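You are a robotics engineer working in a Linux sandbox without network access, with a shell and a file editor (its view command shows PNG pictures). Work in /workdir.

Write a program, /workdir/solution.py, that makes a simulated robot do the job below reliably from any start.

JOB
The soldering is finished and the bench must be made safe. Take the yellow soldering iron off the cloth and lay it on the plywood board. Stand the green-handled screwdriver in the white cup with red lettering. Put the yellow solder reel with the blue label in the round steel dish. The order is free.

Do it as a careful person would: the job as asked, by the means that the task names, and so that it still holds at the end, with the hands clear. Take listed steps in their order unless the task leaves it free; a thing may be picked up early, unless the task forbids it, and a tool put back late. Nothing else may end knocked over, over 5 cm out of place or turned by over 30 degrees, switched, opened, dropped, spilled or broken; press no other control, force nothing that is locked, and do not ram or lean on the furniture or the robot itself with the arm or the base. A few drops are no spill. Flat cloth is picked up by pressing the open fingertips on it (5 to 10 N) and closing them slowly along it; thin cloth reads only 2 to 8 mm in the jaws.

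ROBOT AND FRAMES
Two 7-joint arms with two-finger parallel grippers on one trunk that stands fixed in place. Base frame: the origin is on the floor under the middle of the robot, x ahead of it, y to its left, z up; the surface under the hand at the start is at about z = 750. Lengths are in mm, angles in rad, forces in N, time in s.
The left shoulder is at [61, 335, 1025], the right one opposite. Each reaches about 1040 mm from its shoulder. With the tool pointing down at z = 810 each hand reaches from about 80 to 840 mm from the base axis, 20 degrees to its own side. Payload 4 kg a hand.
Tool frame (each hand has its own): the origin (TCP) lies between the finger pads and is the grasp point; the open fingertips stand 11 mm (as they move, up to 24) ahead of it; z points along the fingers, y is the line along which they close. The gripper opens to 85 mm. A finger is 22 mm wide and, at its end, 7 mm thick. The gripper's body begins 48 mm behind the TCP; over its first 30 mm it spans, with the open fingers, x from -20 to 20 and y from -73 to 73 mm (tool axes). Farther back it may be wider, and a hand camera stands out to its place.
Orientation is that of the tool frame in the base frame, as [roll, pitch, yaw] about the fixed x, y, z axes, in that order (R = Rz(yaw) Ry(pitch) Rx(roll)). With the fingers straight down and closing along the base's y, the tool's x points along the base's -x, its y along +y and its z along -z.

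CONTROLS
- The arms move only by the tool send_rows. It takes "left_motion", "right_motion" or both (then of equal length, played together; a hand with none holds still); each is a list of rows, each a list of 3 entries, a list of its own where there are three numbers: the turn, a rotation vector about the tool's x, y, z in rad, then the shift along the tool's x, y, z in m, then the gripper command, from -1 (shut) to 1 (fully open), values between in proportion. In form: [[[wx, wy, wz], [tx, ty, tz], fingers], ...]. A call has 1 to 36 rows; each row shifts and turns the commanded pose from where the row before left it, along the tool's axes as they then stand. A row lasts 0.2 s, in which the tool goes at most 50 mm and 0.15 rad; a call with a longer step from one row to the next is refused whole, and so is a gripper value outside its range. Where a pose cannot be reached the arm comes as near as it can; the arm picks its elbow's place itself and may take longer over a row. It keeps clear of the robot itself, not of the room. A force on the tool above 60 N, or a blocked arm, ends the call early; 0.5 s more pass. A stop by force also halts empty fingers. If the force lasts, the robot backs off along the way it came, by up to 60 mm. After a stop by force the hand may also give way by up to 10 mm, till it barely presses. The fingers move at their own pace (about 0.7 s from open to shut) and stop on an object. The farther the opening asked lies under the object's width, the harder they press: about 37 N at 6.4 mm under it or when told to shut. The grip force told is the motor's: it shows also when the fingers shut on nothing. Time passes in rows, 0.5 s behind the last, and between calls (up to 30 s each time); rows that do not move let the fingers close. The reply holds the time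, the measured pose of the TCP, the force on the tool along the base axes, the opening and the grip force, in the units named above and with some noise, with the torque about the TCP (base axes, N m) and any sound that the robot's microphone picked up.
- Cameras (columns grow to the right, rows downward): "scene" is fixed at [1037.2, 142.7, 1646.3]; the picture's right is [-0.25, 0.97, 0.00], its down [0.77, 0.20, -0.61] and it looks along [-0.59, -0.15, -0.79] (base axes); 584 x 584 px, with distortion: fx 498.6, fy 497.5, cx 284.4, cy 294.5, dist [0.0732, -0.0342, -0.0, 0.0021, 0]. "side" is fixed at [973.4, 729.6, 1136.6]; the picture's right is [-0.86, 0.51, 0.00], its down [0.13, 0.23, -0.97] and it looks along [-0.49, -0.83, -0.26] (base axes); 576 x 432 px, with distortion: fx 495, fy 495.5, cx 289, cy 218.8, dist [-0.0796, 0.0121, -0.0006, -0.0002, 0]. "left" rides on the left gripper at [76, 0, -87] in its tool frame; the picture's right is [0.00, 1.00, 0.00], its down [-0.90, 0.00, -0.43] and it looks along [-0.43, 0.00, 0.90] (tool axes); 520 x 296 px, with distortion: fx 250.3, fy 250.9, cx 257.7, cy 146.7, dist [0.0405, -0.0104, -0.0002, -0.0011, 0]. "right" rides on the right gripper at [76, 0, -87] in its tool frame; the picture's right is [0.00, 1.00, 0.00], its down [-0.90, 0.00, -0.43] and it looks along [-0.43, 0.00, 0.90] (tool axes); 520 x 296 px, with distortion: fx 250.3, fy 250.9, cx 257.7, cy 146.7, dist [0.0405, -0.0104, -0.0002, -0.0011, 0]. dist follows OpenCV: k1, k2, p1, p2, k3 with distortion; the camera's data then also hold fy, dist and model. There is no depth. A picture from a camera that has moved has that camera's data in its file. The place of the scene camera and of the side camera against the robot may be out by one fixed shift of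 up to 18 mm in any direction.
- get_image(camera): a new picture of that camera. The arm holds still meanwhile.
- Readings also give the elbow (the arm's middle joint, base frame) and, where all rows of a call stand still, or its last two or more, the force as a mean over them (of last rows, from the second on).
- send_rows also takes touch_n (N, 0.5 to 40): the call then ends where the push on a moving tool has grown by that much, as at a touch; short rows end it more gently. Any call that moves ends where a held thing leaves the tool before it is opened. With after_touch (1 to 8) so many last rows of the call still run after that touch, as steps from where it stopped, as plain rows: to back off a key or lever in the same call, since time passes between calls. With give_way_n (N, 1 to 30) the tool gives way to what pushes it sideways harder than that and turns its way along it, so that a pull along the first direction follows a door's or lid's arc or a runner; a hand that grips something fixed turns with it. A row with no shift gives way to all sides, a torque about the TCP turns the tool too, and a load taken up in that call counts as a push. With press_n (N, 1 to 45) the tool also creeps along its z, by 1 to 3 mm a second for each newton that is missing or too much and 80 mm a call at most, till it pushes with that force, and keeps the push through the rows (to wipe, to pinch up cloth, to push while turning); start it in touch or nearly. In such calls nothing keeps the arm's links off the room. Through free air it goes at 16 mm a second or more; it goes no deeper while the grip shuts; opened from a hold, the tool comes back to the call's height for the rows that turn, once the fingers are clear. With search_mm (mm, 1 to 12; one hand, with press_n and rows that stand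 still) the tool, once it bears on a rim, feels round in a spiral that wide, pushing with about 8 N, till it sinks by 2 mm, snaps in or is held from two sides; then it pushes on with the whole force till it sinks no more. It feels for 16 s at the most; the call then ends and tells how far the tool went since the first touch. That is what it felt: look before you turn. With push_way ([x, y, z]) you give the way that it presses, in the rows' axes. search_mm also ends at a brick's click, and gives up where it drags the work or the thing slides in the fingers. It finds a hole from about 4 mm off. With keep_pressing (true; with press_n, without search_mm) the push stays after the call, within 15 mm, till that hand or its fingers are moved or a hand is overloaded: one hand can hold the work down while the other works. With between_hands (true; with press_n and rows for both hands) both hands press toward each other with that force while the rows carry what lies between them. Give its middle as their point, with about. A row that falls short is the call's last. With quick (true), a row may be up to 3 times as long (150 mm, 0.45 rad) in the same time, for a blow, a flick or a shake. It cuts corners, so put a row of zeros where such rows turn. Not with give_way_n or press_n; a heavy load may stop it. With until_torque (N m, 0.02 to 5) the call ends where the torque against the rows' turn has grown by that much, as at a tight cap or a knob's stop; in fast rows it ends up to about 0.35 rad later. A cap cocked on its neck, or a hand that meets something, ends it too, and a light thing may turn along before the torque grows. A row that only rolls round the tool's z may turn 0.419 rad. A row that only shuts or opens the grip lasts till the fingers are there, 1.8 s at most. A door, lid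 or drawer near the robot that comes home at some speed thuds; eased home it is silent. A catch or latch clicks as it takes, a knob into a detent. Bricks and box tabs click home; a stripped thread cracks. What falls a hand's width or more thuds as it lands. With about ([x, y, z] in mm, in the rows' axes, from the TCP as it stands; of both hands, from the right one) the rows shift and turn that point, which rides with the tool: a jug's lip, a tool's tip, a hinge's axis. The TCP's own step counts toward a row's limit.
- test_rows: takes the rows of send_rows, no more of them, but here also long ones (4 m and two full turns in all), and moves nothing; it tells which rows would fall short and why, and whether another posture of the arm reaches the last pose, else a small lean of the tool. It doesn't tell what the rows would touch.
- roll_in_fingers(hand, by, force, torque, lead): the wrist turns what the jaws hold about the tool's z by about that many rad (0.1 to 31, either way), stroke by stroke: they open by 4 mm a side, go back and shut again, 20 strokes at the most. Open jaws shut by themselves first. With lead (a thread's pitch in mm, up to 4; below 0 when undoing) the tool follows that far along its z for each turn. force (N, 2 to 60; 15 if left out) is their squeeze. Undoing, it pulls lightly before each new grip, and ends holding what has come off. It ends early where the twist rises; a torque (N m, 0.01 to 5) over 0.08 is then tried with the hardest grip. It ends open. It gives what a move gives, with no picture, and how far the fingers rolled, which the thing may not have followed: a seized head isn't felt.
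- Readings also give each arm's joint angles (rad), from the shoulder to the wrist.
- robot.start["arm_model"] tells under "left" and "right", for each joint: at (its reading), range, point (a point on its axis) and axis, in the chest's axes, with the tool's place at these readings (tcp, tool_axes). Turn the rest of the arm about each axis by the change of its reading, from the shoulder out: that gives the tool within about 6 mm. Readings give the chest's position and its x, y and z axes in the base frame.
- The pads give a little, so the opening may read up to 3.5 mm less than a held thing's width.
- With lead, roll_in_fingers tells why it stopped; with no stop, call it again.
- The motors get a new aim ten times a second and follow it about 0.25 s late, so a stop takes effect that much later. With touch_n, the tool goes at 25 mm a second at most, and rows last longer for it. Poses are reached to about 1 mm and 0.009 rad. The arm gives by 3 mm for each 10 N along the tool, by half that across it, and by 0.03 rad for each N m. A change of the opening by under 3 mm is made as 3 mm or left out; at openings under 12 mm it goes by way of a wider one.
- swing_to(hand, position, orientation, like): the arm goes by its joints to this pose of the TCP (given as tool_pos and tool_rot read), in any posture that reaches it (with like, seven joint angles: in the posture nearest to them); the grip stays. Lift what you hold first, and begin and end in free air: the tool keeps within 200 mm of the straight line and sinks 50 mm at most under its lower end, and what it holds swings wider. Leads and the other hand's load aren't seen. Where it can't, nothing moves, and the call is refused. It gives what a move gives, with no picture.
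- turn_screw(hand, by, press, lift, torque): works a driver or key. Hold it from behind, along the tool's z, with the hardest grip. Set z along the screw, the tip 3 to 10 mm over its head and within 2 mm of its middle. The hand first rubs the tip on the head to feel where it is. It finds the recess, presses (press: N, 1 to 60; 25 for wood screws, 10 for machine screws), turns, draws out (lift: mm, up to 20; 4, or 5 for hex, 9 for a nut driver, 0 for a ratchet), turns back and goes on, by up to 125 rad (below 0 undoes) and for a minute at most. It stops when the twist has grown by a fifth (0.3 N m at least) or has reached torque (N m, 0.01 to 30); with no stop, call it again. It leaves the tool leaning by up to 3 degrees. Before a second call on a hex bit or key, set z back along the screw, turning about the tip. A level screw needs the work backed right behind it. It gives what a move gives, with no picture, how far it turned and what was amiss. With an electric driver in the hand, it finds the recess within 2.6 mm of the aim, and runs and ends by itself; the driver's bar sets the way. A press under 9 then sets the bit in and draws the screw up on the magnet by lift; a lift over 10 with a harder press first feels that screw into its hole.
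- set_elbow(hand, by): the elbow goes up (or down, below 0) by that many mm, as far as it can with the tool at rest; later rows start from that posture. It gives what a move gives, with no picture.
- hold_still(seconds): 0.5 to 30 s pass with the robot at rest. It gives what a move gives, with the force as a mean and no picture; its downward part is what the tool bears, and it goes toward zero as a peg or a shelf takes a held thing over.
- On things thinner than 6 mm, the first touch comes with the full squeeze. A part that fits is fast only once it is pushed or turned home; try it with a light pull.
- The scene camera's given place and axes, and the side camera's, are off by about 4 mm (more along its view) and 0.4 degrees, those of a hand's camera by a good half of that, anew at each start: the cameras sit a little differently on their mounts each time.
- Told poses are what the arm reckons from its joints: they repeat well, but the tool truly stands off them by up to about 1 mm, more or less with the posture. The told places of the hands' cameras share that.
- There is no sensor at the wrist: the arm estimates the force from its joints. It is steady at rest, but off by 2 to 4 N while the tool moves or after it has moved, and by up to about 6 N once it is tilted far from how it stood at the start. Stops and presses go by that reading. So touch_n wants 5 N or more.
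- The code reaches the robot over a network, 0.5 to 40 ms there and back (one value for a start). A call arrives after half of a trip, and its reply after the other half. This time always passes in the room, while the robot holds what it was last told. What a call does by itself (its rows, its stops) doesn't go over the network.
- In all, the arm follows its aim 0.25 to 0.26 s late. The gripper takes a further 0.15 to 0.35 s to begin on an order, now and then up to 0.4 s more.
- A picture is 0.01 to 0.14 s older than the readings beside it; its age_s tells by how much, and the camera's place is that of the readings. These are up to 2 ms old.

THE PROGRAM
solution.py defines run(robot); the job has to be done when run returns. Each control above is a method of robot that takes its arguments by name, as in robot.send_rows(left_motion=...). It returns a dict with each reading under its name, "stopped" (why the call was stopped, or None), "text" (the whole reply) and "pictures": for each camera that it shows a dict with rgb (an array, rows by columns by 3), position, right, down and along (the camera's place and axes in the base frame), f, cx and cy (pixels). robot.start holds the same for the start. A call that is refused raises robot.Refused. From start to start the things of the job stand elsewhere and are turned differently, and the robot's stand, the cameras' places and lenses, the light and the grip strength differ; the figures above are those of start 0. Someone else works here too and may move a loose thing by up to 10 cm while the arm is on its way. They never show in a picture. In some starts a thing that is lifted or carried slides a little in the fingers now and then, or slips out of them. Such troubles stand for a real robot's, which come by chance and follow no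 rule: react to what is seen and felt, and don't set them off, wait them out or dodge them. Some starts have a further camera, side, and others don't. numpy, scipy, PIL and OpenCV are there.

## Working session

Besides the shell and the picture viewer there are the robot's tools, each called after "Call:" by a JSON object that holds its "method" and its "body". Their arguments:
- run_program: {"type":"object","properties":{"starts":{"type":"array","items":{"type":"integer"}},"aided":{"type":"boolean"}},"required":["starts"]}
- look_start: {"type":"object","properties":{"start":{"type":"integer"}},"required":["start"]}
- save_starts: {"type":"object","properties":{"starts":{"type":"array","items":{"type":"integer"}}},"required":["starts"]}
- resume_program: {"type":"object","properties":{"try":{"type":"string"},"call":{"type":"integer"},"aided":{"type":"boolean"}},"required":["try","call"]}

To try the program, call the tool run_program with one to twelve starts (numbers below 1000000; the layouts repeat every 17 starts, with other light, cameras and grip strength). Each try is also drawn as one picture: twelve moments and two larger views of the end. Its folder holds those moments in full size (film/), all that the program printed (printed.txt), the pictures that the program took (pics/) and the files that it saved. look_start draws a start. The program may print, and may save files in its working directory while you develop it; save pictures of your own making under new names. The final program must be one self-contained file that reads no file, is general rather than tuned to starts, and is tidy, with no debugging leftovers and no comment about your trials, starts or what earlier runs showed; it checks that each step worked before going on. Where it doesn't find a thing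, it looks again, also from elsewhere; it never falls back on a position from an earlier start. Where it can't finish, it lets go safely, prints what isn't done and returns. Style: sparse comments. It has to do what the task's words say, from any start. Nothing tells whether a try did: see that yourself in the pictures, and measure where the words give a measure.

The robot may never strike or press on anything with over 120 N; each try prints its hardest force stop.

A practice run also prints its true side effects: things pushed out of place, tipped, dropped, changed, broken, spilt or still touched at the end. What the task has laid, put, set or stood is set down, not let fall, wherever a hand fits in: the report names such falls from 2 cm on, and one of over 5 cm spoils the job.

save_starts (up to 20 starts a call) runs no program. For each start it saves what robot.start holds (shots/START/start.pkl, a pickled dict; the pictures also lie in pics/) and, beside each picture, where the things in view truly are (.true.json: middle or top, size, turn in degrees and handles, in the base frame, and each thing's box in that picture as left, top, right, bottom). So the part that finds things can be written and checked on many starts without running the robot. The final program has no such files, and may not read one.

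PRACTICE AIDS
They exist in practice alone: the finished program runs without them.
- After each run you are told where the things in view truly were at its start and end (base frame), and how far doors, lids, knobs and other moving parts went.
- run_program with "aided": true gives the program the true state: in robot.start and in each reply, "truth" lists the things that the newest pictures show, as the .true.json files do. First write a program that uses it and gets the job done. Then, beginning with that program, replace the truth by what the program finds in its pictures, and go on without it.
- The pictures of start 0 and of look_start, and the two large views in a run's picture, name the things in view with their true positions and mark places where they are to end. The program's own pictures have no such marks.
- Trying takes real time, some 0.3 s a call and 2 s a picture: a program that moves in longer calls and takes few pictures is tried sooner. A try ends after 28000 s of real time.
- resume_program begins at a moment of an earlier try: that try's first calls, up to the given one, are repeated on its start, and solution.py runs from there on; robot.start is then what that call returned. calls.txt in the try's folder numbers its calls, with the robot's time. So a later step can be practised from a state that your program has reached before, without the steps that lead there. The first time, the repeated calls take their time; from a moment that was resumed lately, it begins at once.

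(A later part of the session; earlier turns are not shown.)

```bash
cd /workdir; wc -l solution.py; cut -c1-200 runs/009_start1/log.txt | head -150
```

```text
988 solution.py
   0.0 == survey
  10.8 #1 swing_to left 0  [ 330.3  479.8 1110.5] F [-0.9 -1.4  0.1] w 85.3 q -0.24 -0.02 0.27 1.67 0.00 1.49 -1.06 
  21.7 #2 swing_to right 0  [ 330.  -479.5 1110.2] F [ 0.7  1.2 -1.1] w 85.3 q -0.32 -0.02 0.18 1.67 0.01 1.49 -1.07 
  21.7 #3 pic scene iron[804.0, 115.0, 762.0]@90t1 screwdriver[232.0, 4.0, 756.0]@-103t9 cup[344.0, -154.0, 803.0]@-129t0 reel[447.0, 337.0, 763.0]@11t0 dish[392.0, 195.0, 757.0]@95t0
  21.7 #4 pic left iron[804.0, 115.0, 762.0]@90t1 screwdriver[232.0, 4.0, 756.0]@-103t9 cup[344.0, -154.0, 803.0]@-129t0 reel[447.0, 337.0, 763.0]@11t0 dish[392.0, 195.0, 757.0]@95t0
  21.7 #5 pic right iron[804.0, 115.0, 762.0]@90t1 screwdriver[232.0, 4.0, 756.0]@-103t9 cup[344.0, -154.0, 803.0]@-129t0 reel[447.0, 337.0, 763.0]@11t0 dish[392.0, 195.0, 757.0]@95t0
  21.7 == -> survey None
  21.7 == locate cup
  21.7    see fixed cup [ 345.3 -148.8]@0 s0.94 g-1.4 [452.9 656.2]@0 s0.52 g0.1 [758.  414.2]@-0 s0.45 g0.5 (0.6s)
  21.7    see 4 cup [664.4 444.9]@0 s0.22 g-0.1 [166.6 589.1]@-0 s0.21 g-0.4 [716.  388.7]@0 s0.21 g0.2 (0.2s)
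  21.7    see 5 cup [ 350.6 -158.4]@0 s0.50 g0.6 [ 488.2 -585.5]@0 s0.40 g-0.6 [ 613.6 -547.9]@0 s0.31 g0.2 (0.2s)
  27.5 #6 send_rows left 19  [ 325.8 -161.  1020.5] F [0.4 1.1 0.4] w 85.3 q 0.85 0.67 -0.47 1.04 0.29 1.49 -1.78 
  27.5 #7 pic left iron[804.0, 115.0, 762.0]@90t1 screwdriver[232.0, 4.0, 756.0]@-103t9 cup[344.0, -154.0, 803.0]@-129t0 reel[447.0, 337.0, 763.0]@11t0 dish[392.0, 195.0, 757.0]@95t0
  27.5    see 7 cup [ 345.8 -152.4]@0 s0.99 g0.6 (0.0s)
  27.5 == -> locate Found(pos=array([ 345.8, -152.4,  855. ]), yaw=np.float64(8.803002771173851e-11), score=0.9931448300679525, grow=0.5577737685142551)
  27.5 == lay_iron
  27.5    see fixed board [645.  29.]@90 s0.68 g-3.1 [644.6 108.8]@90 s0.46 g-3.0 [ 789.3 -435.6]@23 s0.44 g-0.0 (2.4s)
  27.5    see 4 board [265.4 573.9]@90 s0.50 g-4.3 [834.9 228. ]@19 s0.45 g-2.0 [778.7 209.8]@22 s0.41 g-2.3 (0.9s)
  27.5    see 5 board [276.   60.5]@90 s0.50 g0.2 [ 369.  -514.1]@90 s0.47 g-0.4 [352.3  55.5]@-178 s0.45 g-2.1 (1.2s)
  35.1 #8 send_rows left 12  [ 640.    27.5 1021.3] F [-1.  -1.1  0. ] w 85.3 q 0.41 1.00 -0.42 0.36 0.36 1.81 -1.09 
  35.1 #9 pic left iron[804.0, 115.0, 762.0]@90t1 screwdriver[232.0, 4.0, 756.0]@-103t9 cup[344.0, -154.0, 803.0]@-129t0 reel[447.0, 337.0, 763.0]@11t0 dish[392.0, 195.0, 757.0]@95t0
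  35.1    see 9 board [645.2  31.5]@90 s0.76 g-1.0 (0.3s)
  35.1    see fixed iron [814.1  83.1]@-88 s0.49 g-5.3 [829.7  24.6]@-161 s0.39 g-0.3 [ 806.8 -460.1]@3 s0.38 g0.0 (0.6s)
  35.1    see 4 iron [240.2  46.7]@-101 s0.18 g-1.7 [441.1 381. ]@-39 s0.16 g-2.8 (0.2s)
  35.1    see 5 iron [ 723.9 -481.5]@-18 s0.32 g-1.1 [245.5  23.6]@80 s0.25 g-0.4 [ 661.2 -459.7]@162 s0.19 g-0.0 (0.3s)
  38.8 #10 send_rows left 7  [754.1  83.6 920.2] F [-0.6  0.2  0.1] w 85.3 q 0.22 1.01 -0.40 0.71 0.38 1.22 -1.02 
  38.8 #11 pic left iron[804.0, 115.0, 762.0]@90t1 screwdriver[232.0, 4.0, 756.0]@-103t9 cup[344.0, -154.0, 803.0]@-129t0 reel[447.0, 337.0, 763.0]@11t0 dish[392.0, 195.0, 757.0]@95t0
  38.8    see 11 iron [813.1  58.6]@-88 s0.59 g1.4 (0.2s)
  42.3 #12 send_rows left 13  [779.   37.7 885.2] F [ 0.8 -0.9  1.3] w 85.3 q 0.40 1.16 -0.18 0.46 0.31 1.29 -2.10 
  43.9 #13 send_rows left 1  [778.6  37.3 884.3] F [ 0.4 -0.6  1.1] w 42.3 q 0.40 1.16 -0.18 0.46 0.31 1.29 -2.10 
  43.9 #14 pic left iron[804.0, 115.0, 762.0]@90t1 screwdriver[232.0, 4.0, 756.0]@-103t9 cup[344.0, -154.0, 803.0]@-129t0 reel[447.0, 337.0, 763.0]@11t0 dish[392.0, 195.0, 757.0]@95t0
  43.9    see 14 iron [817.4 118.6]@93 s0.79 g-2.5 (0.2s)
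  43.9 PRINT lay_iron: the iron has moved
  43.9 == back_off
  43.9 == -> back_off None
  43.9 == -> lay_iron None
  43.9 == iron_is_on_board
  45.6 #15 send_rows left 1  [778.6  37.3 884.3] F [ 0.4 -0.6  1.1] w 84.7 q 0.40 1.16 -0.18 0.46 0.31 1.29 -2.10 
  48.9 #16 send_rows left 14  [ 640.1   28.  1023. ] F [ 0.4 -0.1  0.6] w 84.7 q 0.42 0.99 -0.34 0.36 0.29 1.81 -1.07 
  48.9 #17 pic left iron[804.0, 115.0, 762.0]@90t1 screwdriver[232.0, 4.0, 756.0]@-103t9 cup[344.0, -154.0, 803.0]@-129t0 reel[447.0, 337.0, 763.0]@11t0 dish[392.0, 195.0, 757.0]@95t0
  48.9    see 17 board [645.4  31.7]@90 s0.75 g-1.1 (0.3s)
  48.9 #18 pic left iron[804.0, 115.0, 762.0]@90t1 screwdriver[232.0, 4.0, 756.0]@-103t9 cup[344.0, -154.0, 803.0]@-129t0 reel[447.0, 337.0, 763.0]@11t0 dish[392.0, 195.0, 757.0]@95t0
  48.9    see 18 iron (0.0s)
  48.9 == -> iron_is_on_board False
  48.9 == lay_iron
  50.6 #19 send_rows left 3  [ 640.4   29.  1022. ] F [ 0.4 -0.5  0.2] w 84.7 q 0.41 0.98 -0.35 0.38 0.29 1.79 -1.07 
  50.6 #20 pic left iron[804.0, 115.0, 762.0]@90t1 screwdriver[232.0, 4.0, 756.0]@-103t9 cup[344.0, -154.0, 803.0]@-129t0 reel[447.0, 337.0, 763.0]@11t0 dish[392.0, 195.0, 757.0]@95t0
  50.6    see 20 board [645.4  31.2]@90 s0.75 g-1.1 (0.3s)
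  52.9 #21 send_rows left 7  [757.  117.2 920.1] F [ 0.4 -1.4  0.4] w 84.7 q 0.17 0.98 -0.38 0.77 0.36 1.19 -0.97 
  52.9 #22 pic left iron[804.0, 115.0, 762.0]@90t1 screwdriver[232.0, 4.0, 756.0]@-103t9 cup[344.0, -154.0, 803.0]@-129t0 reel[447.0, 337.0, 763.0]@11t0 dish[392.0, 195.0, 757.0]@95t0
  52.9    see 22 iron [817.8  77.7]@93 s0.57 g-4.0 (0.1s)
  57.8 #23 send_rows left 20  [785.8  95.5 885.4] F [-0.1  0.5  1. ] w 84.7 q 0.23 1.18 -0.60 0.49 0.68 1.34 1.01 
  59.6 #24 send_rows left 1  [785.9  95.6 885.9] F [ 0.5 -0.1  0.9] w 42.0 q 0.23 1.18 -0.60 0.49 0.68 1.34 1.01 
  59.6 #25 pic left iron[804.0, 115.0, 762.0]@90t1 screwdriver[232.0, 4.0, 756.0]@-103t9 cup[344.0, -154.0, 803.0]@-129t0 reel[447.0, 337.0, 763.0]@11t0 dish[392.0, 195.0, 757.0]@95t0
  59.6    see 25 iron [817.8  83. ]@91 s0.67 g-3.2 (0.1s)
  61.3 #26 send_rows left 5  [802.9 102.2 821.9] F [ 0.7 -0.9  0.6] w 42.0 q 0.22 1.27 -0.59 0.47 0.68 1.26 1.06 
  61.3 #27 pic left iron[804.0, 115.0, 762.0]@90t1 screwdriver[232.0, 4.0, 756.0]@-103t9 cup[344.0, -154.0, 803.0]@-129t0 reel[447.0, 337.0, 763.0]@11t0 dish[392.0, 195.0, 757.0]@95t0
  61.3    see 27 iron [818.7  39.2]@-90 s0.63 g-3.4 (0.1s)
  61.3 PRINT lay_iron: the iron has moved
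  61.3 == back_off
  62.3 #28 send_rows left 1  [802.7 101.9 822.2] F [ 0.8 -0.9  0.5] w 42.0 q 0.22 1.27 -0.59 0.47 0.68 1.26 1.06 
  64.7 #29 send_rows left 8  [778.2 101.1 919.7] F [ 1.7  0.4 -0.3] w 42.0 q 0.21 1.13 -0.63 0.49 0.68 1.39 1.05 
  64.7 == -> back_off None
  64.7 == -> lay_iron None
  64.7 == iron_is_on_board
  66.0 #30 send_rows left 1  [778.5 101.8 919. ] F [ 0.6  0.6 -0.3] w 85.3 q 0.21 1.13 -0.63 0.50 0.68 1.39 1.05 
  68.2 #31 send_rows left 8  [ 641.7   35.8 1022.9] F [ 0.1 -0.2  1.3] w 85.3 q 0.36 1.00 -0.60 0.40 0.51 1.80 0.46 
  68.2 #32 pic left iron[804.0, 115.0, 762.0]@90t1 screwdriver[232.0, 4.0, 756.0]@-103t9 cup[344.0, -154.0, 803.0]@-129t0 reel[447.0, 337.0, 763.0]@11t0 dish[392.0, 195.0, 757.0]@95t0
  68.2    see 32 board [644.4  37.9]@90 s0.74 g-0.5 (0.3s)
  68.2 #33 pic left iron[804.0, 115.0, 762.0]@90t1 screwdriver[232.0, 4.0, 756.0]@-103t9 cup[344.0, -154.0, 803.0]@-129t0 reel[447.0, 337.0, 763.0]@11t0 dish[392.0, 195.0, 757.0]@95t0
  68.2    see 33 iron [784.5   3.8]@-44 s0.33 g-1.4 (0.1s)
  68.2 == -> iron_is_on_board False
  68.2 == lay_iron
  69.8 #34 send_rows left 3  [ 641.6   43.2 1021.1] F [ 0.7 -0.5  0.9] w 85.3 q 0.34 0.98 -0.61 0.45 0.50 1.78 0.46 
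  69.8 #35 pic left iron[804.0, 115.0, 762.0]@90t1 screwdriver[232.0, 4.0, 756.0]@-103t9 cup[344.0, -154.0, 803.0]@-129t0 reel[447.0, 337.0, 763.0]@11t0 dish[392.0, 195.0, 757.0]@95t0
  69.8    see 35 board [644.2  37.5]@90 s0.71 g-0.5 (0.2s)
  72.1 #36 send_rows left 7  [767.9  76.5 919.8] F [ 1.5 -0.2  0.5] w 85.3 q 0.20 1.10 -0.62 0.56 0.59 1.33 0.52 
  73.7 #37 set_elbow left 0 {'by': 26.11448728740561} [768.1  76.3 919.8] F [ 0.5 -0.3 -0.8] w 85.3 q 0.23 1.08 -0.49 0.57 0.46 1.30 0.56 
  73.7 #38 pic left iron[804.0, 115.0, 762.0]@90t1 screwdriver[232.0, 4.0, 756.0]@-103t9 cup[344.0, -154.0, 803.0]@-129t0 reel[447.0, 337.0, 763.0]@11t0 dish[392.0, 195.0, 757.0]@95t0
  73.7    see 38 iron [817.2  82.1]@93 s0.64 g-3.5 (0.2s)
  76.2 #39 send_rows left 8  [785.   99.9 884.6] F [ 0.7 -0.2  0.3] w 85.3 q 0.24 1.15 -0.48 0.52 0.56 1.31 1.04 
  77.7 #40 send_rows left 1  [785.6  99.4 885.9] F [ 1.2 -1.1  0.1] w 42.3 q 0.24 1.15 -0.48 0.52 0.56 1.31 1.04 
  77.7 #41 pic left iron[804.0, 115.0, 762.0]@90t1 screwdriver[232.0, 4.0, 756.0]@-103t9 cup[344.0, -154.0, 803.0]@-129t0 reel[447.0, 337.0, 763.0]@11t0 dish[392.0, 195.0, 757.0]@95t0
  77.7    see 41 iron [818.1  82.5]@91 s0.67 g-2.9 (0.2s)
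  79.5 #42 send_rows left 5  [802.8 101.1 822.1] F [ 1.1 -0.2  0.8] w 42.3 q 0.24 1.26 -0.47 0.48 0.56 1.24 1.08 
  79.5 #43 pic left iron[804.0, 115.0, 762.0]@90t1 screwdriver[232.0, 4.0, 756.0]@-103t9 cup[344.0, -154.0, 803.0]@-129t0 reel[447.0, 337.0, 763.0]@11t0 dish[392.0, 195.0, 757.0]@95t0
  79.5    see 43 iron [818.6  83.5]@91 s0.66 g-2.8 (0.1s)
  80.6 #44 send_rows left 2  [806.1 102.5 809.2] F [-0.6  1.1  1.2] w 42.3 q 0.24 1.28 -0.46 0.46 0.56 1.23 1.08 
  85.0 #45 send_rows left 25 {'touch_n': 6} [813.4 102.6 786.3] F [ 1.8 -0.3  1.8] w 42.3 q 0.24 1.33 -0.46 0.41 0.56 1.22 1.10 stopped in row 19 (left hand): the force on the tool changed by as much 
  87.1 #46 send_rows left 8 {'press_n': 10} [814.9 102.4 782.7] F [-1.2 -0.8  6.9] w 43.2 q 0.25 1.34 -0.46 0.40 0.56 1.22 1.10 
  88.2 #47 send_rows left 1  [815.  102.1 781. ] F [ 2.4 -0.4  4. ] w 26.7 q 0.24 1.34 -0.46 0.41 0.56 1.20 1.10 
  90.4 #48 send_rows left 8 {'press_n': 10} [817.9 102.3 776.8] F [-1.   0.1  9.9] w 27.3 q 0.25 1.36 -0.46 0.38 0.56 1.21 1.11 
  91.7 #49 send_rows left 1  [817.5 102.2 777.2] F [-2.3 -0.2 10. ] w 22.9 q 0.25 1.35 -0.46 0.40 0.56 1.20 1.10 
  93.2 #50 send_rows left 5  [814.2 103.1 791.9] F [ 1.  -0.4 -2.3] w 22.9 q 0.24 1.32 -0.46 0.42 0.55 1.22 1.10 
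  95.5 #51 send_rows left 16  [762.   74.9 833. ] F [0.2 0.8 0.4] w 0.0 q 0.25 1.13 -0.44 0.74 0.55 1.12 0.95 stopped in row 9 (left hand): the held thing left the tool; the commanded pose is now the 
  95.5 PRINT lay_iron: it slipped out of the fingers
  95.5 == back_off
  96.7 #52 send_rows left 1  [762.   74.9 832.9] F [ 0.1  0.5 -0.1] w 9.9 q 0.25 1.13 -0.44 0.74 0.55 1.12 0.95 
  99.0 #53 send_rows left 8  [737.3  74.6 930.1] F [ 1.2 -0.8  1.2] w 9.9 q 0.26 0.99 -0.46 0.74 0.52 1.26 0.96 
  99.0 == -> back_off None
  99.0 == -> lay_iron None
  99.0 == iron_is_on_board
 100.5 #54 send_rows left 1  [737.2  75.1 929.3] F [ 0.  -0.1  0.4] w 84.7 q 0.26 0.99 -0.46 0.74 0.52 1.26 0.96 
 102.7 #55 send_rows left 8  [ 640.8   41.7 1022.9] F [ 1.2 -1.3 -0.7] w 84.7 q 0.38 0.96 -0.41 0.43 0.34 1.77 0.50 
 102.7 #56 pic left iron[798.0, 117.0, 762.0]@93t1 screwdriver[232.0, 4.0, 756.0]@-103t9 cup[344.0, -154.0, 803.0]@-129t0 reel[447.0, 337.0, 763.0]@11t0 dish[392.0, 195.0, 757.0]@95t0
 102.7    see 56 board [643.9  35.1]@90 s0.72 g-0.2 (0.3s)
 102.7 #57 pic left iron[798.0, 117.0, 762.0]@93t1 screwdriver[232.0, 4.0, 756.0]@-103t9 cup[344.0, -154.0, 803.0]@-129t0 reel[447.0, 337.0, 763.0]@11t0 dish[392.0, 195.0, 757.0]@95t0
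 102.7    see 57 iron [762.2  23.7]@13 s0.30 g0.2 (0.0s)
 102.7 == -> iron_is_on_board False
 102.7 == lay_iron
 104.3 #58 send_rows left 3  [ 641.    40.6 1021.3] F [ 1.8  0.4 -1.6] w 84.7 q 0.38 0.96 -0.41 0.44 0.34 1.77 0.50 
 104.3 #59 pic left iron[798.0, 117.0, 762.0]@93t1 screwdriver[232.0, 4.0, 756.0]@-103t9 cup[344.0, -154.0, 803.0]@-129t0 reel[447.0, 337.0, 763.0]@11t0 dish[392.0, 195.0, 757.0]@95t0
 104.3    see 59 board [644.3  39.3]@90 s0.75 g-0.7 (0.3s)
 104.3    see fixed iron [814.1  83.1]@-88 s0.49 g-5.3 [829.7  24.6]@-161 s0.39 g-0.3 [ 806.8 -460.1]@3 s0.38 g0.0 (0.5s)
 104.3    see 4 iron [240.2  46.7]@-101 s0.18 g-1.7 [441.1 381. ]@-39 s0.16 g-2.8 (0.2s)
 104.3    see 5 iron [ 723.9 -481.5]@-18 s0.32 g-1.1 [245.5  23.6]@80 s0.25 g-0.4 [ 661.2 -459.7]@162 s0.19 g-0.0 (0.2s)
 107.5 #60 send_rows left 7  [762.7 117.1 919.3] F [ 1.  -1.2  0.2] w 84.7 q 0.17 1.01 -0.40 0.72 0.37 1.22 0.61 
 107.5 #61 pic left iron[798.0, 117.0, 762.0]@93t1 screwdriver[232.0, 4.0, 756.0]@-103t9 cup[344.0, -154.0, 803.0]@-129t0 reel[447.0, 337.0, 763.0]@11t0 dish[392.0, 195.0, 757.0]@95t0
 107.5    see 61 iron [812.7  82.5]@95 s0.68 g-3.5 (0.1s)
 109.9 #62 send_rows left 8  [785.   99.3 886.9] F [-0.2 -0.9  0.8] w 84.7 q 0.27 1.18 -0.39 0.41 0.47 1.38 1.05 
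 111.3 #63 send_rows left 1  [785.1  99.3 887.4] F [-0.8 -0.1  1. ] w 42.0 q 0.27 1.18 -0.39 0.41 0.47 1.39 1.05 
 111.3 #64 pic left iron[798.0, 117.0, 762.0]@93t1 screwdriver[232.0, 4.0, 756.0]@-103t9 cup[344.0, -154.0, 803.0]@-129t0 reel[447.0, 337.0, 763.0]@11t0 dish[392.0, 195.0, 757.0]@95t0
 111.3    see 64 iron [813.   85.1]@94 s0.65 g-3.3 (0.2s)
 113.0 #65 send_rows left 5  [798.6 102.6 822.9] F [ 0.6 -1.5  0.9] w 42.0 q 0.27 1.28 -0.38 0.39 0.47 1.32 1.08 
 113.0 #66 pic left iron[798.0, 117.0, 762.0]@93t1 screwdriver[232.0, 4.0, 756.0]@-103t9 cup[344.0, -154.0, 803.0]@-129t0 reel[447.0, 337.0, 763.0]@11t0 dish[392.0, 195.0, 757.0]@95t0
 113.0    see 66 iron [813.9  87.1]@94 s0.58 g-3.3 (0.1s)
 114.2 #67 send_rows left 2  [802.2 105.9 809.5] F [-0.6 -0.3  0.3] w 42.0 q 0.27 1.31 -0.38 0.37 0.47 1.31 1.09 
 118.3 #68 send_rows left 25 {'touch_n': 6} [807.8 106.2 784.1] F [-1.2 -0.7  1.3] w 42.3 q 0.26 1.34 -0.38 0.37 0.46 1.26 1.10 stopped in row 18 (left hand): the force on the tool changed by as much 
 120.5 #69 send_rows left 8 {'press_n': 10} [808.7 106.1 784.3] F [-5.6  1.   9.1] w 42.9 q 0.26 1.35 -0.38 0.36 0.46 1.27 1.10 
 121.8 #70 send_rows left 1  [803.3 105.2 784.1] F [-15.4   3.6  11.5] w 29.6 q 0.26 1.35 -0.38 0.34 0.46 1.29 1.12 
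 124.0 #71 send_rows left 8 {'press_n': 10} [810.4 106.2 784.3] F [-2.3 -0.9  9.2] w 27.3 q 0.26 1.35 -0.38 0.35 0.46 1.27 1.11 
 125.3 #72 send_rows left 1  [810.3 105.9 782.4] F [-2.3 -0.4  7.1] w 22.9 q 0.26 1.35 -0.37 0.37 0.46 1.25 1.10 
 126.8 #73 send_rows left 5  [807.4 105.6 800.2] F [ 1.4  0.6 -1.9] w 22.9 q 0.27 1.33 -0.37 0.36 0.46 1.29 1.10 
 130.0 #74 send_rows left 13  [657.6  19.7 825.2] F [ 2.5  0.3 -1.3] w 22.9 q 0.37 0.96 -0.34 1.13 0.49 0.94 0.76 
 133.7 #75 send_rows left 21 {'touch_n': 6} [658.7  19.9 799.9] F [0.2 0.6 2.3] w 22.9 q 0.38 0.99 -0.33 1.15 0.50 0.89 0.74 stopped in row 16 (left hand): the force on the tool changed by as much as 
 134.8 #76 send_rows left 1  [658.3  19.9 799.6] F [0.2 0.3 1.3] w 32.8 q 0.38 0.99 -0.33 1.15 0.50 0.89 0.74 
 136.9 #77 send_rows left 8  [636.   20.5 897.5] F [ 0.9 -1.  -1.1] w 32.8 q 0.37 0.84 -0.37 1.15 0.46 1.04 0.77 
 136.9 == -> lay_iron None
 136.9 == iron_is_on_board
 138.5 #78 send_rows left 1  [636.2  20.  897.5] F [ 1.  -0.3  0. ] w 85.3 q 0.37 0.84 -0.37 1.14 0.46 1.04 0.77 
 140.4 #79 send_rows left 6  [ 644.5   45.5 1021.6] F [-0.1  0.  -0.4] w 85.3 q 0.38 0.97 -0.35 0.41 0.30 1.78 1.04 
 140.4 #80 pic left iron[642.0, 29.0, 778.0]@93t7 screwdriver[232.0, 4.0, 756.0]@-103t9 cup[344.0, -154.0, 803.0]@-129t0 reel[447.0, 337.0, 763.0]@11t0 dish[392.0, 195.0, 757.0]@95t0
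 140.4    see 80 board [644.5  38.3]@91 s0.68 g0.5 (0.2s)
 140.4 #81 pic left iron[642.0, 29.0, 778.0]@93t7 screwdriver[232.0, 4.0, 756.0]@-103t9 cup[344.0, -154.0, 803.0]@-129t0 reel[447.0, 337.0, 763.0]@11t0 dish[392.0, 195.0, 757.0]@95t0
 140.4    see 81 iron [656.5  -4.1]@95 s0.61 g-4.4 (0.1s)
 140.4 == -> iron_is_on_board False
 140.4 == lay_iron
 141.9 #82 send_rows left 3  [ 644.4   44.  1021.8] F [ 1.3 -1.1  0.1] w 85.3 q 0.39 0.97 -0.35 0.41 0.30 1.78 1.04 
 141.9 #83 pic left iron[642.0, 29.0, 778.0]@93t7 screwdriver[232.0, 4.0, 756.0]@-103t9 cup[344.0, -154.0, 803.0]@-129t0 reel[447.0, 337.0, 763.0]@11t0 dish[392.0, 195.0, 757.0]@95t0
 141.9    see 83 board [644.4  36.1]@91 s0.68 g0.6 (0.2s)
```

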